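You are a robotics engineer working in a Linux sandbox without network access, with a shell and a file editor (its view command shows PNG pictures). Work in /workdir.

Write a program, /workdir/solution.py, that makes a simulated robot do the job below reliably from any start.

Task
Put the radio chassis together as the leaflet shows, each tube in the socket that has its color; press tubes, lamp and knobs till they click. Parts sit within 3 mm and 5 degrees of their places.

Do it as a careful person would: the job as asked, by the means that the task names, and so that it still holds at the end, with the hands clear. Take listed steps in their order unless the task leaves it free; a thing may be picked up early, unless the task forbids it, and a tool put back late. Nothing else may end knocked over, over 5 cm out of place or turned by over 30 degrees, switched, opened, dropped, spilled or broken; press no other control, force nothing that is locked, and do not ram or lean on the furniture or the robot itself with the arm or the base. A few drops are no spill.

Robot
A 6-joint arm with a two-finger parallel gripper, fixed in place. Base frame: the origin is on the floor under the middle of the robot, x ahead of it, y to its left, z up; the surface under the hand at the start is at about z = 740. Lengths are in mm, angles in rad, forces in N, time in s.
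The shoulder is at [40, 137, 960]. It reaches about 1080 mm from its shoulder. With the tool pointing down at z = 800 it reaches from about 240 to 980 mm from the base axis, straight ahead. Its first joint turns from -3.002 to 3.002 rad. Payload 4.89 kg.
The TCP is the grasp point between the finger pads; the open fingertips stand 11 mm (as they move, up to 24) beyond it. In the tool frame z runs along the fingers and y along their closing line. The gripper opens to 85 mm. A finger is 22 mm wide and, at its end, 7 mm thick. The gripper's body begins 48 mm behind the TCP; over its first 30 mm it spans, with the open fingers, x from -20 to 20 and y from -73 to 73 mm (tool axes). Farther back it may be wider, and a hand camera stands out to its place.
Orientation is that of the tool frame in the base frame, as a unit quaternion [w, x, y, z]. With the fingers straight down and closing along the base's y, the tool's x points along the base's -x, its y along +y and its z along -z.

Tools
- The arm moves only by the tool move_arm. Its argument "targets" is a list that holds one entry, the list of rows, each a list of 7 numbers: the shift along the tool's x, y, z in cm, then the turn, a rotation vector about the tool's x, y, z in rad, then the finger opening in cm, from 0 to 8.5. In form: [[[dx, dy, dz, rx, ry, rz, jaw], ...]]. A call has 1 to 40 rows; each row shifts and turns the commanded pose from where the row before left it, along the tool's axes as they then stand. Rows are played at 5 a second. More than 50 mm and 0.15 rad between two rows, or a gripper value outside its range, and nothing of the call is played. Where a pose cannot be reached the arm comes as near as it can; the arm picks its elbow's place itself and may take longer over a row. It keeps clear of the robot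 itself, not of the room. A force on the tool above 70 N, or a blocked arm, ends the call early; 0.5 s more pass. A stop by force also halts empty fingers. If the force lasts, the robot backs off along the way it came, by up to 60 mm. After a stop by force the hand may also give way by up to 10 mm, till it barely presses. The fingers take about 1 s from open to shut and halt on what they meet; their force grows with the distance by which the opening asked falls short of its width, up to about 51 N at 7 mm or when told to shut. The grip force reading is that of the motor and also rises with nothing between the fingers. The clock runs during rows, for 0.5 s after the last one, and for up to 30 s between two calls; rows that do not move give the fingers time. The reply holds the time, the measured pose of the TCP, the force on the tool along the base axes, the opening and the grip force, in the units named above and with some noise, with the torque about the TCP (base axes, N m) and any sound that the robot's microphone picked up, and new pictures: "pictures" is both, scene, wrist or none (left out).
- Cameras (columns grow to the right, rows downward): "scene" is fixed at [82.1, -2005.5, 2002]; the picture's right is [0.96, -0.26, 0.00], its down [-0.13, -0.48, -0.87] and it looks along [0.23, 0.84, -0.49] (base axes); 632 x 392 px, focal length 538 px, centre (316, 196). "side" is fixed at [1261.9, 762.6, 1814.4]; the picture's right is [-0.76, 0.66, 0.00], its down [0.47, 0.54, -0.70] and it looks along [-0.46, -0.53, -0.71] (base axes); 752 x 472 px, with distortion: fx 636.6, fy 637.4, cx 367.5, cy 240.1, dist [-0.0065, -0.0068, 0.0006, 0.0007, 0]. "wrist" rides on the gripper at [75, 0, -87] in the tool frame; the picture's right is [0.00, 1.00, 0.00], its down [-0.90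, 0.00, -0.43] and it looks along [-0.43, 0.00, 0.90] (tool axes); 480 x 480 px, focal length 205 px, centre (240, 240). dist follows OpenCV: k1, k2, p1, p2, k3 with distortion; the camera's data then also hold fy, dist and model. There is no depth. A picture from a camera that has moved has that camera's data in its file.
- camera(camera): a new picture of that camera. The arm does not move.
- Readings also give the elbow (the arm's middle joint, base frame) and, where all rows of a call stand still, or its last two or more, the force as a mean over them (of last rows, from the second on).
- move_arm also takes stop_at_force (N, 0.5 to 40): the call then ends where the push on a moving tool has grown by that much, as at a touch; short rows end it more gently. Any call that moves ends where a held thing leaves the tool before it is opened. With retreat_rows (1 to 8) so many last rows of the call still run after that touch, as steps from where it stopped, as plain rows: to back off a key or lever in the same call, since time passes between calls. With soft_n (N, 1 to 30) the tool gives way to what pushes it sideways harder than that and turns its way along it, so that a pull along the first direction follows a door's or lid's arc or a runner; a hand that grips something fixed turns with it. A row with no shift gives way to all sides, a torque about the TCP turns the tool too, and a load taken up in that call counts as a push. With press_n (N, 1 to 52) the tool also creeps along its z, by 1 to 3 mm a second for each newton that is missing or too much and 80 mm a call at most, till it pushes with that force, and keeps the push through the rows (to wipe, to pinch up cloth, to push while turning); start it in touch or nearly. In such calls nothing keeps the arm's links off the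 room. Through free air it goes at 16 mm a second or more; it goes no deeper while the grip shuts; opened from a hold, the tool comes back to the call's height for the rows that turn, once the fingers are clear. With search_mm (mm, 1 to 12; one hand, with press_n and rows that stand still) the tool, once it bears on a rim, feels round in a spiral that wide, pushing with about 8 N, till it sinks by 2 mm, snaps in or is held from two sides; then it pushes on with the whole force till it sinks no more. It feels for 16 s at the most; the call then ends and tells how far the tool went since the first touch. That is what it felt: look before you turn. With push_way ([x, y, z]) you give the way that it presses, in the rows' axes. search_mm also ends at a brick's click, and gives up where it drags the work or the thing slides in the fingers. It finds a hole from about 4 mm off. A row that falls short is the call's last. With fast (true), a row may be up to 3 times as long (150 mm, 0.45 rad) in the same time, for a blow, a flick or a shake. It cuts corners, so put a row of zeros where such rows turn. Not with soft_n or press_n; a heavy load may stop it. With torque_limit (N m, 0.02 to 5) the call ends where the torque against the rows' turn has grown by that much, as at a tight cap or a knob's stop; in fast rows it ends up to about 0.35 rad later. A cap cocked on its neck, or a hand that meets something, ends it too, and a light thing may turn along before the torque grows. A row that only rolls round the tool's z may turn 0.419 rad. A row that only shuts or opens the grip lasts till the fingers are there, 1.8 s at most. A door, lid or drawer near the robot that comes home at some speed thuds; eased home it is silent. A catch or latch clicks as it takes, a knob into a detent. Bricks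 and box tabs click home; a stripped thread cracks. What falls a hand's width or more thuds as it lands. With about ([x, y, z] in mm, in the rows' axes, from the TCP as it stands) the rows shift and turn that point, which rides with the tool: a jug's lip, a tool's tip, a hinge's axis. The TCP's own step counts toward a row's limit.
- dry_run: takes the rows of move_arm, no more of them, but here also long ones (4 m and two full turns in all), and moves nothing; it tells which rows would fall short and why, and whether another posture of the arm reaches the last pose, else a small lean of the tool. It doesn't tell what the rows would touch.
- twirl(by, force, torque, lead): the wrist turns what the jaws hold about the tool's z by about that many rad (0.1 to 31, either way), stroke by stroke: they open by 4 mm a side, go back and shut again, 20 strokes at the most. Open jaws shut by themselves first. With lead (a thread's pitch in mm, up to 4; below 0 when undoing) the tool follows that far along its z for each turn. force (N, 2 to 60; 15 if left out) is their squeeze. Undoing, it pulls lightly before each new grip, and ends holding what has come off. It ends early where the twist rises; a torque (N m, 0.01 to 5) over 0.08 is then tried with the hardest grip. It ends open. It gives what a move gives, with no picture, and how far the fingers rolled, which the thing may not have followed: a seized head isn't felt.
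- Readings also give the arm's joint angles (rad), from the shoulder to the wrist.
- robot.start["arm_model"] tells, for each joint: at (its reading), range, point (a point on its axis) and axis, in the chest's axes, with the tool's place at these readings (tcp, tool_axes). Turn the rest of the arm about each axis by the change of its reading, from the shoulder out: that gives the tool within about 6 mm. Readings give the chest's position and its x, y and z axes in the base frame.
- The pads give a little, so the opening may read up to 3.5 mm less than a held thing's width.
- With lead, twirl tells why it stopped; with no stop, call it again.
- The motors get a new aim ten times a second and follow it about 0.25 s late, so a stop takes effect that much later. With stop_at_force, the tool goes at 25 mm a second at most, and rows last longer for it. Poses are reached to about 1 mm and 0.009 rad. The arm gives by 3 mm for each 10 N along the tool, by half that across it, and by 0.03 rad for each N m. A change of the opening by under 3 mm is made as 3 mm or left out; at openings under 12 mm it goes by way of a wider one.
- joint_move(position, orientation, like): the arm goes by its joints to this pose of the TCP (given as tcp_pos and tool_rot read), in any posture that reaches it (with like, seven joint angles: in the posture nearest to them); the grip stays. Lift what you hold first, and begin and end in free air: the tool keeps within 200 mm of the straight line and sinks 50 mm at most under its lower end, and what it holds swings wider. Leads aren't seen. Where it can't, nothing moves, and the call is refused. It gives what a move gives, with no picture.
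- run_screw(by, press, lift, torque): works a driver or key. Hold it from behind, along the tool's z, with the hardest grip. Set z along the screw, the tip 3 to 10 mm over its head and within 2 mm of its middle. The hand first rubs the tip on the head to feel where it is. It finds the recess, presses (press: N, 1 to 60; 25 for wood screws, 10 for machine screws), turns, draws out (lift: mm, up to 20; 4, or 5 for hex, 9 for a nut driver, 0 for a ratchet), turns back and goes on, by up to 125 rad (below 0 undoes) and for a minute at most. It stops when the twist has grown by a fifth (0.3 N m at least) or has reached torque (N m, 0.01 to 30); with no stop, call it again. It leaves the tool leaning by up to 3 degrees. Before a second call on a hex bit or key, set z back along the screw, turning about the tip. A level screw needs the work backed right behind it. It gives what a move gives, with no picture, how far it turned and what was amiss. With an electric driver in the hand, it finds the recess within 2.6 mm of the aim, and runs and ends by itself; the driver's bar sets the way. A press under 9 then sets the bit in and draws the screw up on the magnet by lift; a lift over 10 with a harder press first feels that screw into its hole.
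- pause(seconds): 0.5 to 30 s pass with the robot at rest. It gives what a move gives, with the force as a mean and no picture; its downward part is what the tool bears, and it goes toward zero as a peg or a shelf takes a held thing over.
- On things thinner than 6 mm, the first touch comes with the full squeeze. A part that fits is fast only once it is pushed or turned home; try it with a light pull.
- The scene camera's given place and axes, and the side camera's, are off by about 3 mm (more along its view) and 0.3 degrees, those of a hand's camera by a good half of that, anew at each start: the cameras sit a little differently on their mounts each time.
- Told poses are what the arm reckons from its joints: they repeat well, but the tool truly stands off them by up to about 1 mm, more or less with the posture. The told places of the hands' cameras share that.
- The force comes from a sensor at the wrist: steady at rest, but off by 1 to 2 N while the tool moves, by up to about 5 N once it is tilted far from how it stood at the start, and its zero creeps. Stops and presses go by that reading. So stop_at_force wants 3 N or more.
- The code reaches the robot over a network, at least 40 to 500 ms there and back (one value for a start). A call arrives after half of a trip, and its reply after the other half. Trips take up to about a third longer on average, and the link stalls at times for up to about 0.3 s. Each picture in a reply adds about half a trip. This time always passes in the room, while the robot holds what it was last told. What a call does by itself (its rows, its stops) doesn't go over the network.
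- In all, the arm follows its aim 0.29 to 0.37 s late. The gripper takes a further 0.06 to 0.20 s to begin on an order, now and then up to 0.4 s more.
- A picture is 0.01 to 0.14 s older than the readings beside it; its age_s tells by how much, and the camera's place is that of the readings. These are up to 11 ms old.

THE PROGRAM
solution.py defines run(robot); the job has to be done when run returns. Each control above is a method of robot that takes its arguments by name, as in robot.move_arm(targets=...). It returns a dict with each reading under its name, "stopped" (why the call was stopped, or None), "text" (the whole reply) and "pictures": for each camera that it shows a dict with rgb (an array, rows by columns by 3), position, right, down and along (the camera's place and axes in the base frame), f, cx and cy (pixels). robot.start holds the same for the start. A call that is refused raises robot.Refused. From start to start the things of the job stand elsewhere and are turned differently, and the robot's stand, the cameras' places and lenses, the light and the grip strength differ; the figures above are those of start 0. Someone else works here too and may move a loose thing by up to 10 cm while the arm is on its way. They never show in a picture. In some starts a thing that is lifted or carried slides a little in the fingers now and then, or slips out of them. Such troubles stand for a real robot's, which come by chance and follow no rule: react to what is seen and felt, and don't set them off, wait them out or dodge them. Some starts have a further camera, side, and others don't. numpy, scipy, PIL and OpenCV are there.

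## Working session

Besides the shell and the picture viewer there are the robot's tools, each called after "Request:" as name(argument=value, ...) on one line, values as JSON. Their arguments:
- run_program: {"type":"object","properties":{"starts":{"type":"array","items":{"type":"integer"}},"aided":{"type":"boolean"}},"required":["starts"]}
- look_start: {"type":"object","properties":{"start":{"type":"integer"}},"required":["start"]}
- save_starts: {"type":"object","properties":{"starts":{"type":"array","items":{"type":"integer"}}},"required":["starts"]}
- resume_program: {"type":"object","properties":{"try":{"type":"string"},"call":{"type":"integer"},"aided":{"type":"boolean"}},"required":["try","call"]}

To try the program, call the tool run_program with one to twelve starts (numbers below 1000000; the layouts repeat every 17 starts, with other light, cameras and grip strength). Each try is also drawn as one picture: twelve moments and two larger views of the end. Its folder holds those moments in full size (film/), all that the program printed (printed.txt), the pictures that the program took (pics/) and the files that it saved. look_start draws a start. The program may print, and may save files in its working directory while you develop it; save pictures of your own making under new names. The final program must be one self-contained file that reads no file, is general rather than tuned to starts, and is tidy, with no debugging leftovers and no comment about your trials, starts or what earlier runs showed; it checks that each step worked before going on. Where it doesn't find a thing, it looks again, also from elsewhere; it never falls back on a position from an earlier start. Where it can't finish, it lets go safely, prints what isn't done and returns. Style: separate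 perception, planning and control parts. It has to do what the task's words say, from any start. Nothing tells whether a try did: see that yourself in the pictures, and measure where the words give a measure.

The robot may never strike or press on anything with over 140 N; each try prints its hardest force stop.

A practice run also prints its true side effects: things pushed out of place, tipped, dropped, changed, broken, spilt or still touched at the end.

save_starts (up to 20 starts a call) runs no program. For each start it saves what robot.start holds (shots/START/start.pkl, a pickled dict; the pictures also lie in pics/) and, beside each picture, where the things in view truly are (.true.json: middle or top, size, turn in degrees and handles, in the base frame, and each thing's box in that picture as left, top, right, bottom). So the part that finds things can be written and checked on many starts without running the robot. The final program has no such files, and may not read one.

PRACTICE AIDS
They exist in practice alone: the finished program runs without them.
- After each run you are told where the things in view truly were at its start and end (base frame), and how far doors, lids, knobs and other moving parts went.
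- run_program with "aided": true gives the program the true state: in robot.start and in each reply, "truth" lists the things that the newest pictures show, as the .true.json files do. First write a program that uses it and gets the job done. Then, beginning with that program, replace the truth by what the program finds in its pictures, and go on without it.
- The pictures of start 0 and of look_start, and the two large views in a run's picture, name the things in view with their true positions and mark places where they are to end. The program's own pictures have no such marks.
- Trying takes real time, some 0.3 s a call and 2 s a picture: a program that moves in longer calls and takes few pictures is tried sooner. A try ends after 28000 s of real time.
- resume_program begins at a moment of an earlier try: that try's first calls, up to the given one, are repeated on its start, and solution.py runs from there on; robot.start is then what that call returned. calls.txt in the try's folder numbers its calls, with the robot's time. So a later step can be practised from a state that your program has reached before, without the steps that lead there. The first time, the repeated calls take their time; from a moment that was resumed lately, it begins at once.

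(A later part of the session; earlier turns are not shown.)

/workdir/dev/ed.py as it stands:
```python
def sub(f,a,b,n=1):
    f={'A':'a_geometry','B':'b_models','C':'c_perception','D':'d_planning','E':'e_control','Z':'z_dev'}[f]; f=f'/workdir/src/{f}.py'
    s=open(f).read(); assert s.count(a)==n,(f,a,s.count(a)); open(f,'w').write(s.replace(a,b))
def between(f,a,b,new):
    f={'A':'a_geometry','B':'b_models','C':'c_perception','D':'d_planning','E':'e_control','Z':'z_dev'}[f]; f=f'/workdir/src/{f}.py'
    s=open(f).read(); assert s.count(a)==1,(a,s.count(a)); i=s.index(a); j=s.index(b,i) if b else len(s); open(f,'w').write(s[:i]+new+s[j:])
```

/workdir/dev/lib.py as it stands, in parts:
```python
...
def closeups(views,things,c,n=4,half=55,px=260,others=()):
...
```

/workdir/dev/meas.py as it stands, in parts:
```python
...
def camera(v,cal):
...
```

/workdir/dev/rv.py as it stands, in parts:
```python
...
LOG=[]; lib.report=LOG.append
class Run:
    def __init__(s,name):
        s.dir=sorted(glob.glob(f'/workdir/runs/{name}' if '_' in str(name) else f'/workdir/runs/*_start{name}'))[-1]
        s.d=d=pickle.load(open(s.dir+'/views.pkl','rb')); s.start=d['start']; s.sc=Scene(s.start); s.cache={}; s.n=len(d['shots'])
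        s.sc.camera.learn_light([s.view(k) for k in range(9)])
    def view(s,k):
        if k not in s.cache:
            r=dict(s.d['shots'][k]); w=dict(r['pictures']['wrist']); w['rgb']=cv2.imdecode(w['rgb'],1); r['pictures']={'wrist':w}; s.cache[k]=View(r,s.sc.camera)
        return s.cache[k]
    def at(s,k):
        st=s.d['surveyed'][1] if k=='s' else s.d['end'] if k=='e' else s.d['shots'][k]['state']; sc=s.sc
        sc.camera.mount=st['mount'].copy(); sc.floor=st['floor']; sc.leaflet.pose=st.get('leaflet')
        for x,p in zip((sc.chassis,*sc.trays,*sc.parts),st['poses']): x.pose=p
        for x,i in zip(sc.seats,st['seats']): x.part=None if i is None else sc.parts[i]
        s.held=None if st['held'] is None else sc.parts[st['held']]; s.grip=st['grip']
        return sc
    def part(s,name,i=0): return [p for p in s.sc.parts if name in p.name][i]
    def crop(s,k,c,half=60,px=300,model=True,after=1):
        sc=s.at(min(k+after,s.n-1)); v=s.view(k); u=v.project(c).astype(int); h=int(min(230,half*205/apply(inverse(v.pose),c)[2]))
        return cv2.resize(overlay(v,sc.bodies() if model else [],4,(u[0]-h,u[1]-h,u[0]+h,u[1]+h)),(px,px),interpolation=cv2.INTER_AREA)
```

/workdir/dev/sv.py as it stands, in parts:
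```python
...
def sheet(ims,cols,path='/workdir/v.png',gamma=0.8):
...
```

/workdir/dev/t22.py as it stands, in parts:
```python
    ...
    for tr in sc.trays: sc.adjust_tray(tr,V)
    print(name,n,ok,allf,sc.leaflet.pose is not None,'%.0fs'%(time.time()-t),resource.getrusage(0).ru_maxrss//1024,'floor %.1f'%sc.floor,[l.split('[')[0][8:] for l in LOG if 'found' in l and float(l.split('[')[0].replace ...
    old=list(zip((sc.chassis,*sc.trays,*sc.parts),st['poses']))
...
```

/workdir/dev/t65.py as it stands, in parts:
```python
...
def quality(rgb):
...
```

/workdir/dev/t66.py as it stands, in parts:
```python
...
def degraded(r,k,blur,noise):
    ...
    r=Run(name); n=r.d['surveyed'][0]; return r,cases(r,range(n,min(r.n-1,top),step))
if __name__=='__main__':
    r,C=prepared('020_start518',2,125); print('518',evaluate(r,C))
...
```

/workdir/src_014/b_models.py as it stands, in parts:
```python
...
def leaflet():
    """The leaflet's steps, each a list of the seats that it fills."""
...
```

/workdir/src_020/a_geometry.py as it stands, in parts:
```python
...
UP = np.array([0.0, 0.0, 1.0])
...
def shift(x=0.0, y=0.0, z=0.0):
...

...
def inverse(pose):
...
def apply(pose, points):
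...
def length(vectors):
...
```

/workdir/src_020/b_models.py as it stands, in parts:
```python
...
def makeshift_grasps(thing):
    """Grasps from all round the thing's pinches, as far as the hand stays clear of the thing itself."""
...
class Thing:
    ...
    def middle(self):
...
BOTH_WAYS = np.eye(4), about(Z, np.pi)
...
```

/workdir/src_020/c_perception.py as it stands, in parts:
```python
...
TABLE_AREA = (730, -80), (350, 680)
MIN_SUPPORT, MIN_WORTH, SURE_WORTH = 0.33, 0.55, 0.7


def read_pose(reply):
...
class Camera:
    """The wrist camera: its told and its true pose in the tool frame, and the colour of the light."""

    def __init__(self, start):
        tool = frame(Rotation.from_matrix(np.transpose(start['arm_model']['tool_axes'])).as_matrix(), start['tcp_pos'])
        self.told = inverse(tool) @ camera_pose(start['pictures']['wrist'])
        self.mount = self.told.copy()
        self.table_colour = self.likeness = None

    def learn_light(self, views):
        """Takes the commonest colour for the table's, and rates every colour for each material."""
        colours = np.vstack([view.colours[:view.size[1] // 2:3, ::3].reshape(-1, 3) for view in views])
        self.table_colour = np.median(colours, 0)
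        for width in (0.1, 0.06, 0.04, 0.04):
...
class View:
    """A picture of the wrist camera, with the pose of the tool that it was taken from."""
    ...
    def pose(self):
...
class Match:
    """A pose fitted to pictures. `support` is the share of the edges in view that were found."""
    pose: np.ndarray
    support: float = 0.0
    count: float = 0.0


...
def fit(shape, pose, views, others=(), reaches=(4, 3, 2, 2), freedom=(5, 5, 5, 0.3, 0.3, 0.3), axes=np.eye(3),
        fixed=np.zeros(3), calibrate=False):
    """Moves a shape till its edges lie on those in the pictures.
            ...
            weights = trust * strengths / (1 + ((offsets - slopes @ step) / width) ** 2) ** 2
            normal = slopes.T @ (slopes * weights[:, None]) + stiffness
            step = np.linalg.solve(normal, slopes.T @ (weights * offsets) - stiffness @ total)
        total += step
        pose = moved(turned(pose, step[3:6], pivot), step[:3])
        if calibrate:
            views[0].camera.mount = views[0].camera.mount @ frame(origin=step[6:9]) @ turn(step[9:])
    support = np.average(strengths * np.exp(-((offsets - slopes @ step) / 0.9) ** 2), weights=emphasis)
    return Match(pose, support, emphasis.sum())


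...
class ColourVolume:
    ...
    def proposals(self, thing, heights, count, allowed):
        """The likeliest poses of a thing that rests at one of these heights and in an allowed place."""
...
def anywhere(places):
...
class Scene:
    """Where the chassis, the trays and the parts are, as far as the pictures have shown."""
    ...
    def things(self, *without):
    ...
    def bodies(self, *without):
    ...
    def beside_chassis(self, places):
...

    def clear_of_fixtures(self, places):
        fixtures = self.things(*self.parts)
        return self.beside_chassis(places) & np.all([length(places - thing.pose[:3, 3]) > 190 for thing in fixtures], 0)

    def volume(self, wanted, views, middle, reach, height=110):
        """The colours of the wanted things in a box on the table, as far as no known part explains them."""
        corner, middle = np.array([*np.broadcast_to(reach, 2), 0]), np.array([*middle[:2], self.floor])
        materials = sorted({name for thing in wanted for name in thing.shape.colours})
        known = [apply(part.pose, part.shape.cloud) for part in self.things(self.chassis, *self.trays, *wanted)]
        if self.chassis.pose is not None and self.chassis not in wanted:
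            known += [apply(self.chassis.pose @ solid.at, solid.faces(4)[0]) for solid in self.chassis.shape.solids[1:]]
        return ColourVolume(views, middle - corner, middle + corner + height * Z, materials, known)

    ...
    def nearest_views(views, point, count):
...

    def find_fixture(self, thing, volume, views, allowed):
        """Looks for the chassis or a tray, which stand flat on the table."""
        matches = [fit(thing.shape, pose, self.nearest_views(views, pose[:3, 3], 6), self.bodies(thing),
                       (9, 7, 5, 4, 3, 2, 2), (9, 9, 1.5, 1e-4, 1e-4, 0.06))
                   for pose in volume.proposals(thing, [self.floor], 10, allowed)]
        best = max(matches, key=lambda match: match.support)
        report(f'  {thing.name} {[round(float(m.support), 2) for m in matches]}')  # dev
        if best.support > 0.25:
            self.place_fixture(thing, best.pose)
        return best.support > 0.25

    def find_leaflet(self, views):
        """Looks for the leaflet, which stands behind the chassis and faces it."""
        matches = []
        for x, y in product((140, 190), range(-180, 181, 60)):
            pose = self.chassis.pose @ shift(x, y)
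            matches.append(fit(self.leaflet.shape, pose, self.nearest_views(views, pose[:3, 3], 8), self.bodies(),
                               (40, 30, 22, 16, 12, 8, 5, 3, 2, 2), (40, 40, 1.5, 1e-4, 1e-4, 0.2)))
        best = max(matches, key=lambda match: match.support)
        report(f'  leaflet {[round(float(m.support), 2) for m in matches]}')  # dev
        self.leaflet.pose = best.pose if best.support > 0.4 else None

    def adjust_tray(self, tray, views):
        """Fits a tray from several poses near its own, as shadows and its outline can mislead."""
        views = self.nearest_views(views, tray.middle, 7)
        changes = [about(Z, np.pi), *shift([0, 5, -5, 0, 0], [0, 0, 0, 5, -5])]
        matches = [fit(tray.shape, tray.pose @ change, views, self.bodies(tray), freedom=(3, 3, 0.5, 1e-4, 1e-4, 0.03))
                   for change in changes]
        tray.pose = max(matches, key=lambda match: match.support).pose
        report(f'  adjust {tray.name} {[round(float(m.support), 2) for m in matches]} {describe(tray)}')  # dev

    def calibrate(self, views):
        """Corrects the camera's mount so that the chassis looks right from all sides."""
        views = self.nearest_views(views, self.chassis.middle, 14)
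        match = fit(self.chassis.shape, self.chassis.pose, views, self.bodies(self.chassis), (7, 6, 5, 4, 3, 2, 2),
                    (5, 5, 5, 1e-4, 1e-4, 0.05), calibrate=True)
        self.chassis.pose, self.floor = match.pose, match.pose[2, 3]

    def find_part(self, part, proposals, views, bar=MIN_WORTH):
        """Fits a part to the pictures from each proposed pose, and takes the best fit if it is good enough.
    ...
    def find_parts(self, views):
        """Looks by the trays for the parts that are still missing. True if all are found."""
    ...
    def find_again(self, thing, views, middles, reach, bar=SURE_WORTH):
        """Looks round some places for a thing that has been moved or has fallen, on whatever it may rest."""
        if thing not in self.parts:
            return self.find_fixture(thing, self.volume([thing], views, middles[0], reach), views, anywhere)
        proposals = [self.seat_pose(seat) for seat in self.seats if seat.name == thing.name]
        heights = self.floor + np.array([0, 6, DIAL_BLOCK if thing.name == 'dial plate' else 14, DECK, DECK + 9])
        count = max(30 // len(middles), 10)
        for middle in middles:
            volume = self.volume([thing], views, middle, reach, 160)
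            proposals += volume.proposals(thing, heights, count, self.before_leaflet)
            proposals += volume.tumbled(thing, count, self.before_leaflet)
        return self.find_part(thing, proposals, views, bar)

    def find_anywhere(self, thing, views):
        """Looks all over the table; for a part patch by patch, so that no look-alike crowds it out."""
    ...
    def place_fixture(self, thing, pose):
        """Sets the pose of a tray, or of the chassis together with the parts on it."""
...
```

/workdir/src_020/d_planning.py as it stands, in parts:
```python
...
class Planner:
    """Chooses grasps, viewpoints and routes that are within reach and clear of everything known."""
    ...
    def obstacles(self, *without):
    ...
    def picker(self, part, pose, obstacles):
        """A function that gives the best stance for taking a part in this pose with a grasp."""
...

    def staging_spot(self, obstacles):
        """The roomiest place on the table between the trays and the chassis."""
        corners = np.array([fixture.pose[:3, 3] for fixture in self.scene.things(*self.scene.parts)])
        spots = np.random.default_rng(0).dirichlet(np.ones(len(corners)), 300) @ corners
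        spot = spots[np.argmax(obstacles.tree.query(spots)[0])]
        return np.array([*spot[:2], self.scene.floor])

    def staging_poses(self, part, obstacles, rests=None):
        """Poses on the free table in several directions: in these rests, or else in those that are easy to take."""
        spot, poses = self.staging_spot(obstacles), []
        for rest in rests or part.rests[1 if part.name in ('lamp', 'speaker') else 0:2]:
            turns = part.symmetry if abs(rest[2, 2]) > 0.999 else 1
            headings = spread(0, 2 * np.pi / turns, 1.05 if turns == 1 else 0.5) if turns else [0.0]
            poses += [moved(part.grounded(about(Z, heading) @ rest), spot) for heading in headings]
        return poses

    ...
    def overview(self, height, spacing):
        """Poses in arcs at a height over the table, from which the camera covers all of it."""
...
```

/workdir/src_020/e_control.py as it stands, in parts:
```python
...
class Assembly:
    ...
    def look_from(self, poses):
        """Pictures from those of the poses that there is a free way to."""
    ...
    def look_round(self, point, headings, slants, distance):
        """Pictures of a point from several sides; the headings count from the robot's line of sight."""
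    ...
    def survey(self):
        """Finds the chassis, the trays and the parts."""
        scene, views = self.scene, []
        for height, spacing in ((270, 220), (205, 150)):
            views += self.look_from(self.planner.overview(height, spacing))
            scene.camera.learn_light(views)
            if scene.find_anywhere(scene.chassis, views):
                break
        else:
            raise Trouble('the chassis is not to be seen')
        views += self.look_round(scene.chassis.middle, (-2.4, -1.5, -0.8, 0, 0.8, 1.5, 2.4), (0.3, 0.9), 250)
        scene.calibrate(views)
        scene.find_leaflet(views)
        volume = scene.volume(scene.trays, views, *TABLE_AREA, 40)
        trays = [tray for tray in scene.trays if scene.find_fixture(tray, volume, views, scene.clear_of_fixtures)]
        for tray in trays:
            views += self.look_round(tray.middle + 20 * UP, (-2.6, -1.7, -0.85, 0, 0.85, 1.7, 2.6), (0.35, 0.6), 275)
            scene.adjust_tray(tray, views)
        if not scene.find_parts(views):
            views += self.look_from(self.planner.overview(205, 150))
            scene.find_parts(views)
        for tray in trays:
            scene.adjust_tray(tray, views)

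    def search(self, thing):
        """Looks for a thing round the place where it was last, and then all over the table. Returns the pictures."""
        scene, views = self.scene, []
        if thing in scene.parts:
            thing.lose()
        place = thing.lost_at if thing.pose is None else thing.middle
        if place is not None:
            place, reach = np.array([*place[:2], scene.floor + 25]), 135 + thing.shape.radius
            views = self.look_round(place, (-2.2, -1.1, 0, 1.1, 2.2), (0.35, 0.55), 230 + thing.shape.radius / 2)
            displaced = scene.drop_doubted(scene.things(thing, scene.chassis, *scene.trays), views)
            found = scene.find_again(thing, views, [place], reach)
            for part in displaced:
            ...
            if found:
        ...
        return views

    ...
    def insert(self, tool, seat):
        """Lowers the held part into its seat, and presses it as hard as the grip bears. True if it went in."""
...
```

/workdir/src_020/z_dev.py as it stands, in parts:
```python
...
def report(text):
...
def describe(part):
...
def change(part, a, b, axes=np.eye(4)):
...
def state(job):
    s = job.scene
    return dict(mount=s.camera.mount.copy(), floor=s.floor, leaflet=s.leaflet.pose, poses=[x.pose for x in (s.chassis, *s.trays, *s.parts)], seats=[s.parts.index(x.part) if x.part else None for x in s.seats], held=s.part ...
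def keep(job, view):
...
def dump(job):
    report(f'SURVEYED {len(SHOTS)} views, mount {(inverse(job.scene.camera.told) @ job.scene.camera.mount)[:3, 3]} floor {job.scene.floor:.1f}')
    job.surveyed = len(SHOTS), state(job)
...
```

```bash
cd /workdir/dev && cat > t68.py <<'EOF'
from t66 import *
names=['011_start102','012_start205','013_start209','013_start212','013_start213','014_start306','014_start308','014_start309','015_start324','015_start329','015_start333','019_start413','020_start513','020_start517','020_start518','020_start522']
for name,b,n in [(x,0,0) for x in names]+[('020_start517',1.1,1.5),('020_start517',1.1,2.8),('020_start517',1.3,3.2),('020_start513',1.1,2.8)]:
    r=Run(name); sc=r.at('s'); N=r.d['surveyed'][0]; V=[View(degraded(r,k,b,n),sc.camera) for k in range(N)]
    near=sc.nearest_views(V[:16],sc.chassis.middle,14); m=fit(sc.chassis.shape,sc.chassis.pose,near,[],(3,2,2),(5,5,5,1e-4,1e-4,.05))
    S={}
    for p in sc.parts:
        if p.pose is not None: S[p.name]=fit(p.shape,p.pose,sc.nearest_views(V,p.middle,5),sc.bodies(p),(3,2,2)).support
    q=np.median([quality(v.rgb)[:2] for v in V[:16]],0)
    print(name,b,n,'sharp %.2f grain %.4f chassis %.2f parts %.2f ratio %.2f'%(*q,m.support,np.median(list(S.values())),np.median(list(S.values()))/m.support),{k:round(float(S[k]),2) for k in ('lamp','shield','green tube','black tube','large knob') if k in S},flush=True)
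EOF
time python t68.py
```

```text
011_start102 0 0 sharp 2.94 grain 0.0038 chassis 0.68 parts 0.72 ratio 1.07 {'lamp': 0.62, 'shield': 0.77, 'green tube': 0.54, 'black tube': 0.69, 'large knob': 0.85}
012_start205 0 0 sharp 2.57 grain 0.0059 chassis 0.59 parts 0.69 ratio 1.15 {'lamp': 0.63, 'shield': 0.67, 'green tube': 0.53, 'black tube': 0.56, 'large knob': 0.78}
013_start209 0 0 sharp 2.56 grain 0.0060 chassis 0.59 parts 0.69 ratio 1.18 {'lamp': 0.66, 'shield': 0.72, 'green tube': 0.63, 'black tube': 0.59, 'large knob': 0.79}
013_start212 0 0 sharp 2.68 grain 0.0076 chassis 0.60 parts 0.64 ratio 1.07 {'lamp': 0.6, 'shield': 0.66, 'green tube': 0.53, 'black tube': 0.62, 'large knob': 0.83}
013_start213 0 0 sharp 2.39 grain 0.0043 chassis 0.56 parts 0.67 ratio 1.20 {'lamp': 0.56, 'shield': 0.67, 'green tube': 0.61, 'black tube': 0.55, 'large knob': 0.79}
014_start306 0 0 sharp 2.45 grain 0.0052 chassis 0.59 parts 0.70 ratio 1.18 {'lamp': 0.49, 'shield': 0.63, 'green tube': 0.48, 'black tube': 0.59, 'large knob': 0.77}
014_start308 0 0 sharp 1.95 grain 0.0058 chassis 0.46 parts 0.53 ratio 1.16 {'lamp': 0.51, 'shield': 0.53, 'green tube': 0.4, 'black tube': 0.45, 'large knob': 0.74}
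014_start309 0 0 sharp 2.38 grain 0.0042 chassis 0.58 parts 0.68 ratio 1.17 {'lamp': 0.62, 'shield': 0.69, 'green tube': 0.63, 'black tube': 0.56, 'large knob': 0.81}
015_start324 0 0 sharp 2.19 grain 0.0063 chassis 0.51 parts 0.60 ratio 1.18 {'lamp': 0.59, 'shield': 0.6, 'green tube': 0.46, 'black tube': 0.5, 'large knob': 0.72}
015_start329 0 0 sharp 2.05 grain 0.0036 chassis 0.51 parts 0.64 ratio 1.24 {'lamp': 0.65, 'shield': 0.55, 'green tube': 0.51, 'black tube': 0.52, 'large knob': 0.76}
015_start333 0 0 sharp 2.28 grain 0.0050 chassis 0.54 parts 0.61 ratio 1.13 {'lamp': 0.52, 'shield': 0.64, 'green tube': 0.47, 'black tube': 0.52, 'large knob': 0.74}
019_start413 0 0 sharp 2.96 grain 0.0081 chassis 0.61 parts 0.65 ratio 1.08 {'lamp': 0.65, 'shield': 0.69, 'green tube': 0.62, 'black tube': 0.61, 'large knob': 0.79}
020_start513 0 0 sharp 2.57 grain 0.0042 chassis 0.62 parts 0.70 ratio 1.13 {'lamp': 0.66, 'shield': 0.71, 'green tube': 0.65, 'black tube': 0.59, 'large knob': 0.84}
020_start517 0 0 sharp 2.78 grain 0.0043 chassis 0.65 parts 0.71 ratio 1.10 {'lamp': 0.69, 'shield': 0.78, 'green tube': 0.61, 'black tube': 0.63, 'large knob': 0.87}
020_start518 0 0 sharp 1.96 grain 0.0071 chassis 0.42 parts 0.48 ratio 1.15 {'lamp': 0.47, 'shield': 0.48, 'green tube': 0.36, 'black tube': 0.47, 'large knob': 0.62}
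020_start522 0 0 sharp 2.75 grain 0.0048 chassis 0.64 parts 0.72 ratio 1.12 {'lamp': 0.61, 'shield': 0.68, 'green tube': 0.67, 'black tube': 0.62, 'large knob': 0.81}
020_start517 1.1 1.5 sharp 1.80 grain 0.0048 chassis 0.48 parts 0.54 ratio 1.14 {'lamp': 0.53, 'shield': 0.54, 'green tube': 0.45, 'black tube': 0.46, 'large knob': 0.76}
020_start517 1.1 2.8 sharp 1.81 grain 0.0072 chassis 0.44 parts 0.48 ratio 1.10 {'lamp': 0.44, 'shield': 0.47, 'green tube': 0.38, 'black tube': 0.4, 'large knob': 0.72}
020_start517 1.3 3.2 sharp 1.66 grain 0.0080 chassis 0.38 parts 0.41 ratio 1.07 {'lamp': 0.36, 'shield': 0.37, 'green tube': 0.32, 'black tube': 0.34, 'large knob': 0.68}
020_start513 1.1 2.8 sharp 1.75 grain 0.0072 chassis 0.41 parts 0.46 ratio 1.12 {'lamp': 0.46, 'shield': 0.46, 'green tube': 0.46, 'black tube': 0.38, 'large knob': 0.69}
real	0m45.023s
user	0m43.825s
sys	0m1.320s
```

```bash
cd /workdir && grep -h "^  chassis \[\|leaflet \[\|tray \[" runs/020_start518/log.txt runs/014_start308/log.txt runs/020_start517/log.txt | cut -c1-170 | head -30; cat > /tmp/e.py <<'EOF'
import sys; sys.path.insert(0,'/workdir/dev')
from ed import *
sub('C','''    """The wrist camera: its told and its true pose in the tool frame, and the colour of the light."""
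''','''    """The wrist camera: its told and its true pose in the tool frame, and the colour of the light.

    `clarity` tells how well edges show in its pictures, against a camera with little blur and grain.
    """
''')
sub('C',"        self.mount = self.told.copy()\n","        self.mount, self.clarity = self.told.copy(), 0.8\n")
sub('C','''`support` is the share of the edges in view that were found."""''','''`support` is the share of its edges that were found, over the camera's clarity."""''')
sub('C',"    return Match(pose, support, emphasis.sum())","    return Match(pose, support / views[0].camera.clarity, emphasis.sum())")
sub('C',"MIN_SUPPORT, MIN_WORTH, SURE_WORTH = 0.33, 0.55, 0.7\n","MIN_SUPPORT, MIN_WORTH, SURE_WORTH = 0.33, 0.55, 0.7\nCLEAR_SUPPORT = 0.6\n")
sub('C',"Corrects the camera's mount so that the chassis looks right from all sides.","Corrects the camera's mount so that the chassis looks right from all sides, and measures its clarity.")
sub('C',"""        self.chassis.pose, self.floor = match.pose, match.pose[2, 3]
""","""        self.chassis.pose, self.floor = match.pose, match.pose[2, 3]
        self.camera.clarity = np.clip(self.camera.clarity * match.support / CLEAR_SUPPORT, 0.6, 1.0)
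""")
sub('Z',"floor {job.scene.floor:.1f}')","floor {job.scene.floor:.1f} clarity {job.scene.camera.clarity:.2f}')")
sub('Z',"return dict(mount=","return dict(clarity=s.camera.clarity, mount=")
EOF
python /tmp/e.py; cd dev; python - <<'EOF'
s=open('rv.py').read()
s=s.replace("sc.camera.mount=st['mount'].copy();","sc.camera.mount=st['mount'].copy(); sc.camera.clarity=st.get('clarity',CLAR.get(int(s.dir.split('start')[-1]),1.0));")
s=s.replace("class Run:","CLAR={518:.7,308:.77,324:.85,329:.85,333:.9}\nclass Run:")
open('rv.py','w').write(s)
EOF
cat > t69.py <<'EOF'
"""survey replay under degradation: t69.py run:blur:noise ..."""
from t66 import *
def survey(name,b,n):
    r=Run(name); sc=Scene(r.start); N,st=r.d['surveyed']; V=[View(degraded(r,k,b,n),sc.camera) for k in range(min(N,30))]; N=len(V); LOG.clear()
    sc.camera.learn_light(V[:9]); ok=sc.find_anywhere(sc.chassis,V[:9]); sc.calibrate(V[:N-14]); sc.find_leaflet(V[:N-14])
    vol=sc.volume(sc.trays,V[:N-14],*TABLE_AREA,40)
    for tr in sc.trays:
        if sc.find_fixture(tr,vol,V[:N-14],sc.clear_of_fixtures): sc.adjust_tray(tr,V)
    allf=sc.find_parts(V)
    return r,sc,V,st,allf
if __name__=='__main__':
  for a in sys.argv[1:]:
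    name,b,n=a.split(':'); t=time.time(); r,sc,V,st,allf=survey(name,float(b),float(n))
    print(a,'clarity %.2f'%sc.camera.clarity,allf,sc.leaflet.pose is not None,'%.0fs'%(time.time()-t),'floor %.1f'%sc.floor,'mount',(inverse(st['mount'])@sc.camera.mount)[:3,3],[l.split('[')[0][8:] for l in LOG if 'found' in l and float(l.split('[')[0].replace('none','').split()[-1])<0.75])
    old=list(zip((sc.chassis,*sc.trays,*sc.parts),st['poses']))
    print('  ',[(x.name,round(float(d),1),x.middle.round()) for x,_ in old if x.pose is not None and (d:=min([length(x.middle-apply(p,x.shape.middle)) for y,p in old if y.name==x.name and p is not None]+[999]))>1.8],flush=True)
EOF
(python t69.py 020_start518:0:0 014_start308:0:0 020_start517:1.2:3 020_start513:1.2:3 > /tmp/a0.txt 2>&1 &); python t69.py 020_start522:1.2:3 019_start417:1.1:3 013_start213:1:3 014_start310:1.1:3; sleep 10; cat /tmp/a0.txt
```

```text
  chassis [0.4, 0.0, 0.0, 0.0, 0.07, 0.12, 0.0, 0.07, 0.0, 0.0]
  leaflet [0.09, 0.06, 0.08, 0.1, 0.42, 0.59, 0.42, 0.27, 0.18, 0.12, 0.12, 0.17, 0.16, 0.34]
  tube tray [0.33, 0.12, 0.08, 0.21, 0.11, 0.06, 0.06, 0.07, 0.11, 0.07]
  parts tray [0.08, 0.21, 0.05, 0.09, 0.1, 0.11, 0.09, 0.07, 0.22, 0.06]
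  adjust tube tray [0.09, 0.25, 0.25, 0.25, 0.3, 0.23] [655.9 284.6 748. ] tilt 0.0 az -82 yaw 0.1
  adjust tube tray [0.08, 0.32, 0.32, 0.32, 0.27, 0.27] [655.9 284.6 747.9] tilt 0.0 az -48 yaw 0.1
  watch tube tray [0.31 0.38]
  watch tube tray [0.39 0.29]
  chassis [0.43, 0.11, 0.0, 0.07, 0.0, 0.0]
  tube tray [0.37, 0.13, 0.1, 0.08, 0.13, 0.09, 0.07, 0.06, 0.08, 0.09]
  parts tray [0.13, 0.27, 0.07, 0.11, 0.08, 0.19, 0.35, 0.1, 0.07, 0.09]
  adjust tube tray [0.1, 0.28, 0.28, 0.24, 0.32, 0.26] [606.6 134.4 748.4] tilt 0.0 az -118 yaw -0.1
  adjust parts tray [0.31, 0.3, 0.25, 0.24, 0.3, 0.3] [ 567.  -455.6  757.5] tilt 0.0 az 86 yaw 179.9
  adjust tube tray [0.08, 0.36, 0.35, 0.36, 0.32, 0.32] [606.5 134.5 748.4] tilt 0.0 az -125 yaw -0.1
  adjust parts tray [0.33, 0.32, 0.28, 0.29, 0.32, 0.32] [ 566.8 -455.6  757.4] tilt 0.0 az 102 yaw -0.0
  chassis [0.63, 0.22, 0.2, 0.0, 0.0, 0.0, 0.0, 0.0, 0.0, 0.1]
  leaflet [0.12, 0.11, 0.19, 0.12, 0.11, 0.09, 0.09, 0.48, 0.56, 0.65, 0.73, 0.73, 0.52, 0.4]
  tube tray [0.51, 0.2, 0.15, 0.22, 0.1, 0.1, 0.11, 0.08, 0.09, 0.12]
  parts tray [0.51, 0.46, 0.07, 0.12, 0.09, 0.23, 0.13, 0.09, 0.15, 0.11]
  adjust tube tray [0.15, 0.49, 0.49, 0.49, 0.49, 0.44] [705.8 185.2 748. ] tilt 0.0 az -144 yaw 0.1
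  adjust parts tray [0.47, 0.59, 0.59, 0.59, 0.59, 0.59] [ 709.5 -404.8  757. ] tilt 0.0 az -130 yaw 0.1
  adjust tube tray [0.13, 0.55, 0.55, 0.55, 0.49, 0.5] [705.7 185.2 747.9] tilt 0.0 az -148 yaw 0.1
  adjust parts tray [0.52, 0.71, 0.71, 0.71, 0.71, 0.71] [ 709.6 -404.7  756.9] tilt 0.0 az -105 yaw 0.1
020_start522:1.2:3 clarity 0.70 True True 38s floor 741.1 mount [ 0.18  0.16 -0.02] ['black tube 0.74 ', 'shield 0.69 ', 'shield 0.58 ']
   []
019_start417:1.1:3 clarity 0.66 True True 46s floor 740.6 mount [-0.12  0.07  0.14] ['shield 0.67 ']
   []
013_start213:1:3 clarity 0.66 True True 50s floor 739.9 mount [-0.17  0.    0.03] ['shield 0.69 ']
   []
014_start310:1.1:3 clarity 0.70 True True 50s floor 741.1 mount [-0.09  0.3  -0.21] ['green tube 0.74 ', 'shield 0.73 ']
   []
020_start518:0:0 clarity 0.70 True True 38s floor 741.1 mount [0. 0. 0.] ['green tube 0.72 ', 'shield 0.65 ']
   [('parts tray', 999.0, array([ 688., -305.,  758.])), ('coil can', 2.8, array([ 535., -462.,  752.])), ('lamp', 666.8, array([549., 275., 750.]))]
014_start308:0:0 clarity 0.77 True True 46s floor 742.4 mount [0. 0. 0.] ['red tube 0.72 ', 'green tube 0.68 ', 'shield 0.64 ']
   []
020_start517:1.2:3 clarity 0.69 True True 50s floor 741.4 mount [ 0.15  0.36 -0.13] ['green tube 0.69 ', 'black tube 0.71 ', 'shield 0.62 ']
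   []
020_start513:1.2:3 clarity 0.65 True True 52s floor 741.1 mount [0.06 0.12 0.17] ['red tube 0.70 ', 'shield 0.67 ', 'shield 0.67 ']
   []
```

```bash
cd /workdir/dev && cat > t60.py <<'EOF'
from t69 import *
r,sc,V,st,allf=survey('020_start518',0,0)
print([l for l in LOG if 'tray' in l])
tr=sc.trays[1]; print(describe(tr))
keepp=tr.pose; tr.pose=None; ps=[p.pose for p in sc.parts]
for p in sc.parts: p.pose=None
vol=sc.volume(sc.trays,V[:16],*TABLE_AREA,40)
for pose in vol.proposals(tr,[sc.floor],10,sc.clear_of_fixtures):
    m=fit(tr.shape,pose,sc.nearest_views(V[:16],pose[:3,3],6),sc.bodies(tr),(9,7,5,4,3,2,2),(9,9,1.5,1e-4,1e-4,.06))
    print(pose[:2,3],round(np.degrees(np.arctan2(pose[1,0],pose[0,0]))),'->',m.pose[:2,3],round(np.degrees(np.arctan2(m.pose[1,0],m.pose[0,0]))),round(m.support,2),m.count)
T=shift(660,-305,sc.floor); m=fit(tr.shape,T,sc.nearest_views(V[:16],T[:3,3],6),sc.bodies(tr),(3,2,2),(9,9,1.5,1e-4,1e-4,.06)); print(m.pose[:3,3],m.support)
sheet(closeups(V[:16],[(tr.shape,keepp)],T[:3,3],4,170,380)+closeups(V[:16],[(tr.shape,m.pose)],T[:3,3],4,170,380),4)
EOF
python t60.py
```

```text
['  tube tray [0.47, 0.17, 0.11, 0.29, 0.16, 0.09, 0.09, 0.1, 0.16, 0.1]', '  adjust tube tray [0.12, 0.36, 0.36, 0.35, 0.42, 0.33] [655.9 284.6 748. ] tilt 0.0 az -82 yaw 0.1', '  parts tray [0.12, 0.3, 0.08, 0.13, 0.15, 0.16, 0.12, 0.11, 0.32, 0.09]', '  adjust parts tray [0.28, 0.28, 0.28, 0.28, 0.28, 0.28] [ 687.8 -305.   757.5] tilt 0.0 az -103 yaw 180.0']
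[ 687.8 -305.   757.5] tilt 0.0 az -103 yaw 180.0
[ 652.5 -312.5] 18 -> [ 655.03 -308.61] 18 0.12 3104.0
[ 660.  -282.5] 174 -> [ 659.38 -280.78] 180 0.3 2875.0
[ 645.  -312.5] -138 -> [ 648.   -310.88] -140 0.08 2580.0
[ 647.5 -302.5] -102 -> [ 651.19 -305.04] -101 0.13 2926.0
[ 597.5 -305. ] -74 -> [ 600.06 -304.89] -75 0.15 2792.0
[ 617.5 -272.5] -26 -> [ 619.1  -269.37] -27 0.16 2915.0
[ 695.  -307.5] 78 -> [ 696.41 -305.75] 81 0.12 2982.0
[ 607.5 -320. ] -38 -> [ 609.87 -320.87] -41 0.11 2855.0
[ 687.5 -315. ] 178 -> [ 693.78 -304.97] -180 0.32 2927.0
[ 690.  -297.5] 142 -> [ 691.63 -299.24] 143 0.09 2861.0
[ 659.34 -305.03  740.46] 0.6641429853221571
```

View /workdir/v.png

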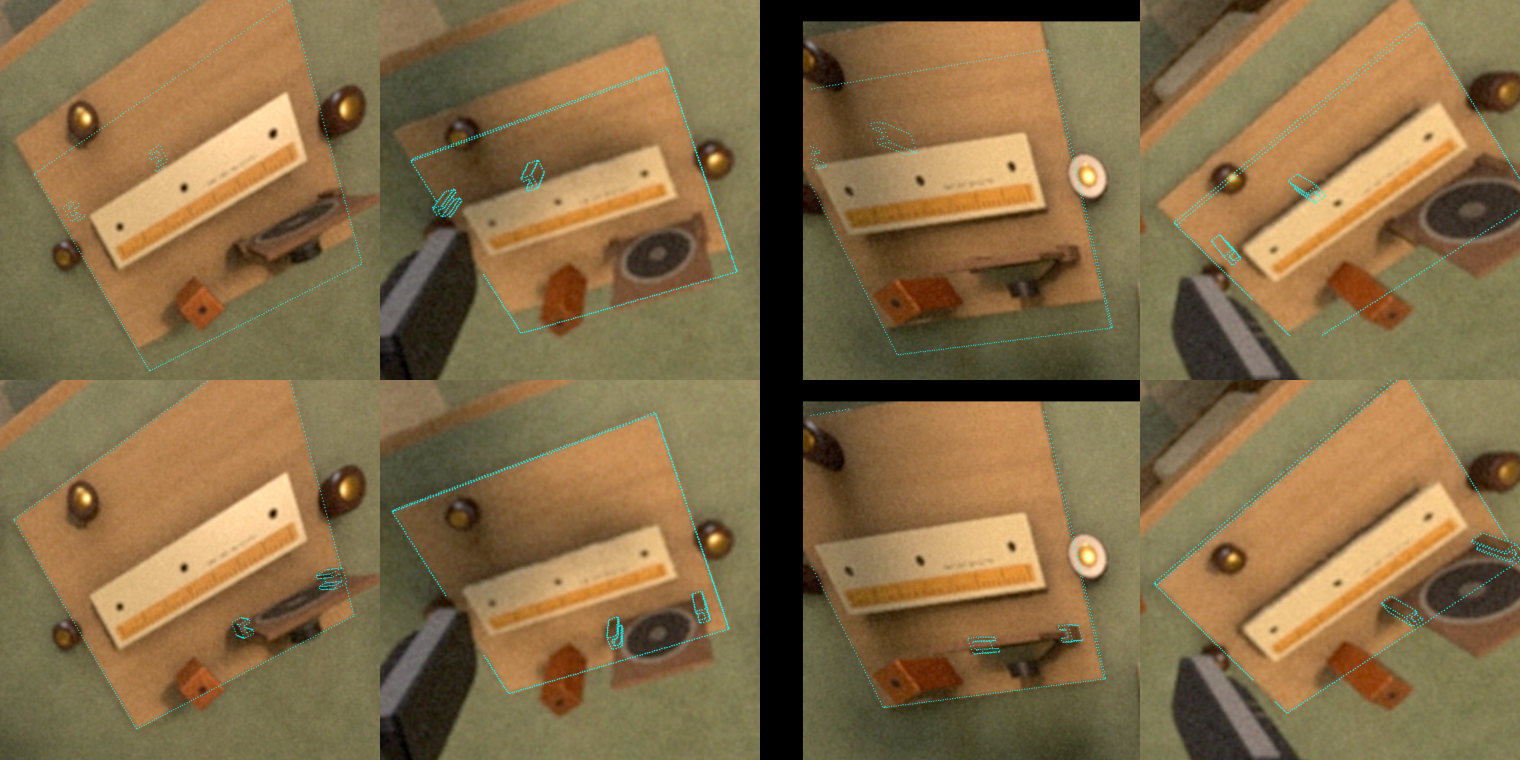

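```bash
cd /workdir && cat > /tmp/e.py <<'EOF'
import sys; sys.path.insert(0,'/workdir/dev')
from ed import *
between('C',"    def adjust_tray(","    def calibrate(",'''    def adjust_tray(self, tray, views):
        """Fits a tray from poses round its own for as long as that helps, as shadows and its outline can mislead."""
        views, support = self.nearest_views(views, tray.middle, 7), 0.0
        steps = np.array([5, -5, 15, -15, 27, -27])
        changes = [*BOTH_WAYS, *shift(x=steps), *shift(y=steps)]
        while True:
            best = max((fit(tray.shape, tray.pose @ change, views, self.bodies(tray), (5, 3, 2, 2),
                            (4, 4, 0.5, 1e-4, 1e-4, 0.03)) for change in changes), key=lambda match: match.support)
            report(f'  adjust {tray.name} {best.support:.2f} {change(tray, tray.pose, best.pose)}')  # dev
            if best.support < support + 0.01:
                return
            tray.pose, support = best.pose, best.support

''')
EOF
python /tmp/e.py; sed -i 's/for change in changes), key/for offset in offsets), key/; s/tray.pose @ change, views/tray.pose @ offset, views/; s/        changes = \[\*BOTH_WAYS, \*shift/        offsets = [*BOTH_WAYS, *shift/' src/c_perception.py; cd dev; cat > t60.py <<'EOF'
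from t69 import *
r,sc,V,st,allf=survey('020_start518',0,0)
print(*[l for l in LOG if 'tray' in l],sep='\n'); print([describe(t) for t in sc.trays])
r=Run('020_start518')
k=[i for i,l in enumerate(open(r.dir+'/log.txt'))]
L=open(r.dir+'/log.txt').read().split('\n')
def view_before(n): return [int(l.split()[1]) for l in L[:n] if l.startswith('    view')][-1]
print([view_before(n) for n in (384,549,561,572,656,666,856)])
k=view_before(384); sc=r.at(k+1); p=r.part('green'); pl=Planner(sc,r.start); print(describe(p))
ob=pl.obstacles(p); G=makeshift_grasps(p); pk=pl.picker(p,p.pose,ob); print(len(G),sorted(round(pk(g).cost,1) for g in G)[:10], sorted(round(pk(g).cost,1) for g in p.grasps)[:10])
print(pl.staging_spot(ob), [(o.name,o.middle.round()) for o in sc.things(p) if length(o.middle-p.middle)<200])
ims=[r.crop(j,p.middle,110,380) for j in (k-1,k)]+[np.clip(cv2.resize(r.view(view_before(n)).rgb,(380,380))*1.6,0,255).astype(np.uint8) for n in (572,856)]
sheet(ims,4)
EOF
time python t60.py
```

```text
  tube tray [0.47, 0.17, 0.11, 0.29, 0.16, 0.09, 0.09, 0.1, 0.16, 0.1]
  adjust tube tray 0.42 foot [ 0.1  4.4 -0.2] deg [-0.   0.   0.1]
  adjust tube tray 0.43 foot [ 0.1 -0.  -0.1] deg [-0.  0.  0.]
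  parts tray [0.12, 0.3, 0.08, 0.13, 0.15, 0.16, 0.12, 0.11, 0.32, 0.09]
  adjust parts tray 0.58 foot [-34.3  -0.   -0.2] deg [ 0. -0. -0.]
  adjust parts tray 0.66 foot [-0.  -0.  -0.1] deg [ -0.  -0. 180.]
  adjust parts tray 0.66 foot [ 0.  0. -0.] deg [ 0. -0. -0.]
['[655.9 284.6 748. ] tilt 0.0 az -81 yaw 0.1', '[ 659.4 -305.   757.4] tilt 0.0 az -97 yaw -0.0']
[104, 151, 155, 157, 192, 193, 266]
[526.6 221.9 754.6] tilt 98.5 az -175 yaw -4.8
962 [np.float64(0.0), np.float64(0.0), np.float64(0.1), np.float64(0.1), np.float64(0.1), np.float64(0.1), np.float64(0.1), np.float64(0.1), np.float64(0.1), np.float64(0.1)] [np.float64(0.1), np.float64(0.4), np.float64(0.5), np.float64(0.5), np.float64(0.5), np.float64(0.5), np.float64(0.6), np.float64(0.7), np.float64(0.8), np.float64(0.8)]
[812.42  47.29 741.1 ] [('tube tray', array([656., 285., 748.])), ('gold tube', array([664., 284., 785.])), ('shield', array([590., 378., 775.])), ('shield', array([558., 168., 773.]))]
real	1m4.189s
user	1m3.481s
sys	0m1.633s
```

View /workdir/v.png

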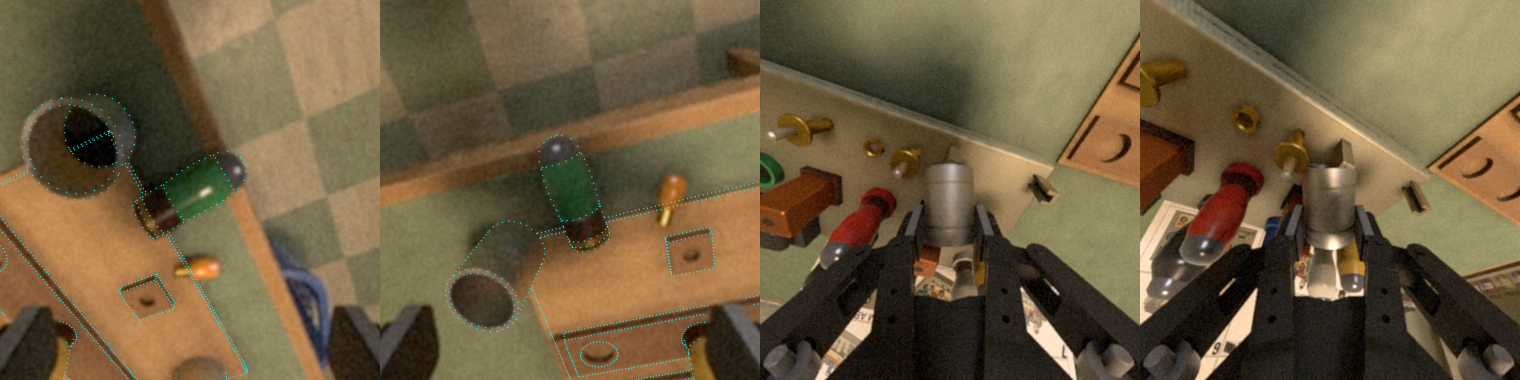

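```bash
cd /workdir && cat > /tmp/e.py <<'EOF'
import sys; sys.path.insert(0,'/workdir/dev')
from ed import *
between('D',"    def staging_spot(","    def staging_poses(",'''    def staging_spot(self, obstacles):
        """The roomiest place on the table between the trays and the chassis, or else amid all things."""
        scene = self.scene
        fixtures = scene.things(*scene.parts)
        corners = np.array([thing.pose[:2, 3] for thing in (fixtures if len(fixtures) > 2 else scene.things())])
        spots = np.random.default_rng(0).dirichlet(np.full(len(corners), 3 / len(corners)), 300) @ corners
        return np.append(spots[np.argmax(cKDTree(obstacles.points[:, :2]).query(spots)[0])], scene.floor)

''')
between('C',"    def clear_of_fixtures(","    def volume(",'''    def room_for(self, fixture, places):
        """Which places are far enough from the other fixtures."""
        others = self.things(fixture, *self.parts)
        return np.all([anywhere(places)] + [length(places - other.pose[:3, 3]) > 190 for other in others], 0)

''')
between('C',"    def find_fixture(","    def find_leaflet(",'''    def find_fixture(self, thing, volume, views):
        """Looks for the chassis or a tray, which stand flat on the table."""
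        def allowed(places):
            return self.room_for(thing, places) & (thing is self.chassis or self.beside_chassis(places))

        matches = [fit(thing.shape, pose, self.nearest_views(views, pose[:3, 3], 6), self.bodies(thing),
                       (9, 7, 5, 4, 3, 2, 2), (9, 9, 1.5, 1e-4, 1e-4, 0.06))
                   for pose in volume.proposals(thing, [self.floor], 10, allowed)]
        best = max(matches, key=lambda match: match.support)
        report(f'  {thing.name} {[round(float(m.support), 2) for m in matches]}')  # dev
        if thing in self.trays:
            best = self.fit_tray(thing, best.pose, views)
        if best.support > 0.3:
            self.place_fixture(thing, best.pose)
        return best.support > 0.3

''')
between('C',"    def adjust_tray(","    def calibrate(",'''    def fit_tray(self, tray, pose, views):
        """Fits a tray from poses round this one for as long as that helps, as shadows and its outline can mislead."""
        views, best = self.nearest_views(views, pose[:3, 3], 7), Match(pose)
        steps = np.array([5, -5, 15, -15, 27, -27])
        offsets = [*BOTH_WAYS, *shift(x=steps), *shift(y=steps)]
        while True:
            match = max((fit(tray.shape, best.pose @ offset, views, self.bodies(tray), (5, 3, 2, 2),
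                             (4, 4, 0.5, 1e-4, 1e-4, 0.03)) for offset in offsets), key=lambda match: match.support)
            report(f'  adjust {tray.name} {match.support:.2f} {change(tray, best.pose, match.pose)}')  # dev
            if match.support < best.support + 0.01:
                return best
            best = match

''')
sub('C',"self.volume([thing], views, middles[0], reach), views, anywhere)","self.volume([thing], views, middles[0], reach), views)")
between('E',"        trays = [tray for tray in scene.trays if","    def search(",'''        for tray in scene.trays:
            with suppress(Trouble):
                if not scene.find_fixture(tray, volume, views):
                    self.search(tray)
                views += self.look_round(tray.middle + 20 * UP, (-2.6, -1.7, -0.85, 0, 0.85, 1.7, 2.6), (0.35, 0.6), 275)
        if not scene.find_parts(views):
            views += self.look_from(self.planner.overview(205, 150))
            scene.find_parts(views)
        for tray in scene.things(scene.chassis, *scene.parts):
            tray.pose = scene.fit_tray(tray, tray.pose, views).pose

''')
EOF
python /tmp/e.py; python - <<'EOF'
s=open('/workdir/dev/t69.py').read()
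s=s.replace("        if sc.find_fixture(tr,vol,V[:N-14],sc.clear_of_fixtures): sc.adjust_tray(tr,V)\n    allf=sc.find_parts(V)\n","        sc.find_fixture(tr,vol,V[:N-14])\n    allf=sc.find_parts(V)\n    for tr in sc.things(sc.chassis,*sc.parts): tr.pose=sc.fit_tray(tr,tr.pose,V).pose\n")
s=s.replace("    old=list(","    print('  ',[l[9:].split(' deg')[0] for l in LOG if 'adjust' in l])\n    old=list(")
open('/workdir/dev/t69.py','w').write(s)
EOF
cd dev; (python t69.py 020_start518:0:0 014_start308:0:0 020_start517:1.2:3 020_start513:0:0 > /tmp/a0.txt 2>&1 &); python t69.py 020_start522:1.2:3 019_start417:0:0 013_start213:1:3 014_start310:1.1:3; sleep 15; cat /tmp/a0.txt
```

```text
020_start522:1.2:3 clarity 0.70 True True 53s floor 741.1 mount [ 0.18  0.16 -0.02] ['black tube 0.74 ', 'shield 0.69 ', 'shield 0.58 ']
   ['tube tray 0.40 foot [0.1 4.8 0. ]', 'tube tray 0.40 foot [ 0. -0.  0.]', 'parts tray 0.53 foot [-0.   0.  -0.1]', 'parts tray 0.53 foot [-0. -0. -0.]', 'tube tray 0.42 foot [-0.2  0.2  0. ]', 'tube tray 0.42 foot [-0.  0.  0.]', 'parts tray 0.67 foot [-0.1  0.2 -0.2]', 'parts tray 0.67 foot [-0.  -0.  -0.1]']
   []
019_start417:0:0 clarity 1.00 True True 49s floor 740.4 mount [0. 0. 0.] []
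   ['tube tray 0.48 foot [ 0.1  3.7 -0.1]', 'tube tray 0.48 foot [-0.  -0.  -0.1]', 'parts tray 0.52 foot [-0.1  0.  -0. ]', 'parts tray 0.52 foot [ 0. -0. -0.]', 'tube tray 0.50 foot [-0.   0.5  0.2]', 'tube tray 0.50 foot [0.  0.  0.1]', 'parts tray 0.71 foot [ 0.2  0.1 -0.7]', 'parts tray 0.71 foot [-0.  -0.  -0.2]']
   []
013_start213:1:3 clarity 0.66 True True 51s floor 739.9 mount [-0.17  0.    0.03] ['shield 0.67 ']
   ['tube tray 0.46 foot [-0.  0. -0.]', 'tube tray 0.46 foot [ 0.1  0.  -0. ]', 'parts tray 0.48 foot [-0.   0.2 -0.1]', 'parts tray 0.49 foot [-0.   0.  -0.1]', 'tube tray 0.42 foot [0.5 4.6 0.1]', 'tube tray 0.42 foot [-0.  -0.   0.1]', 'parts tray 0.74 foot [-0.1 -0.3 -0.4]', 'parts tray 0.74 foot [-0.   0.  -0.2]']
   []
014_start310:1.1:3 clarity 0.70 True True 50s floor 741.1 mount [-0.09  0.3  -0.21] ['green tube 0.74 ', 'shield 0.74 ']
   ['tube tray 0.44 foot [-0.   0.2 -0. ]', 'tube tray 0.44 foot [ 0.  0. -0.]', 'parts tray 0.53 foot [ 0.  -0.1 -0.1]', 'parts tray 0.53 foot [-0.  -0.1 -0. ]', 'tube tray 0.45 foot [ 0.1  0.1 -0.1]', 'tube tray 0.45 foot [ 0.   0.  -0.1]', 'parts tray 0.74 foot [-0.2 -0.1 -0.4]', 'parts tray 0.75 foot [ 0.   0.  -0.2]']
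   []
020_start518:0:0 clarity 0.70 True True 49s floor 741.1 mount [0. 0. 0.] ['green tube 0.72 ', 'shield 0.65 ']
   ['tube tray 0.47 foot [ 0.   4.4 -0. ]', 'tube tray 0.47 foot [ 0. -0. -0.]', 'parts tray 0.62 foot [-34.4   0.   -0.2]', 'parts tray 0.67 foot [-0.  -0.  -0.1]', 'parts tray 0.67 foot [-0. -0. -0.]', 'tube tray 0.46 foot [ 0.1 -0.  -0.2]', 'tube tray 0.46 foot [-0.   0.  -0.1]', 'parts tray 0.76 foot [-0.  -0.  -0.2]', 'parts tray 0.76 foot [ 0.   0.  -0.1]']
   [('parts tray', 999.0, array([ 659., -305.,  757.])), ('coil can', 2.8, array([ 535., -462.,  752.])), ('lamp', 666.8, array([549., 275., 750.]))]
014_start308:0:0 clarity 0.77 True True 48s floor 742.4 mount [0. 0. 0.] ['red tube 0.72 ', 'green tube 0.68 ', 'black tube 0.74 ', 'shield 0.64 ']
   ['tube tray 0.49 foot [-0.1  4.8  0.1]', 'tube tray 0.49 foot [-0.  -0.   0.1]', 'parts tray 0.48 foot [ 0.2 -0.  -0.1]', 'parts tray 0.48 foot [-0. -0. -0.]', 'tube tray 0.47 foot [ 0.6  0.6 -0.1]', 'tube tray 0.47 foot [-0.   0.  -0.1]', 'parts tray 0.42 foot [-0.2 -0.2 -0.2]', 'parts tray 0.43 foot [ 0.  -0.  -0.1]']
   []
020_start517:1.2:3 clarity 0.69 True True 50s floor 741.4 mount [ 0.15  0.36 -0.13] ['green tube 0.69 ', 'black tube 0.71 ', 'shield 0.62 ']
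   ['tube tray 0.46 foot [0.  4.6 0.1]', 'tube tray 0.46 foot [-0.  -0.   0.1]', 'parts tray 0.49 foot [-0.1 -0.1 -0.1]', 'parts tray 0.49 foot [ 0.  0. -0.]', 'tube tray 0.44 foot [0.1 0.4 0. ]', 'tube tray 0.44 foot [-0.  0.  0.]', 'parts tray 0.67 foot [-0.2  0.3 -0.3]', 'parts tray 0.68 foot [-0.   0.  -0.2]']
   []
020_start513:0:0 clarity 1.00 True True 52s floor 741.0 mount [0. 0. 0.] ['lamp 0.55 none', 'shield 0.74 ']
   ['tube tray 0.49 foot [-0.  0. -0.]', 'tube tray 0.49 foot [ 0.  0. -0.]', 'parts tray 0.59 foot [-0. -0. -0.]', 'parts tray 0.59 foot [-0. -0. -0.]', 'tube tray 0.51 foot [-0.1  0.4 -0.1]', 'tube tray 0.51 foot [ 0.   0.  -0.1]', 'parts tray 0.71 foot [ 0.   0.5 -0.3]', 'parts tray 0.71 foot [-0.   0.  -0.1]']
   []
```

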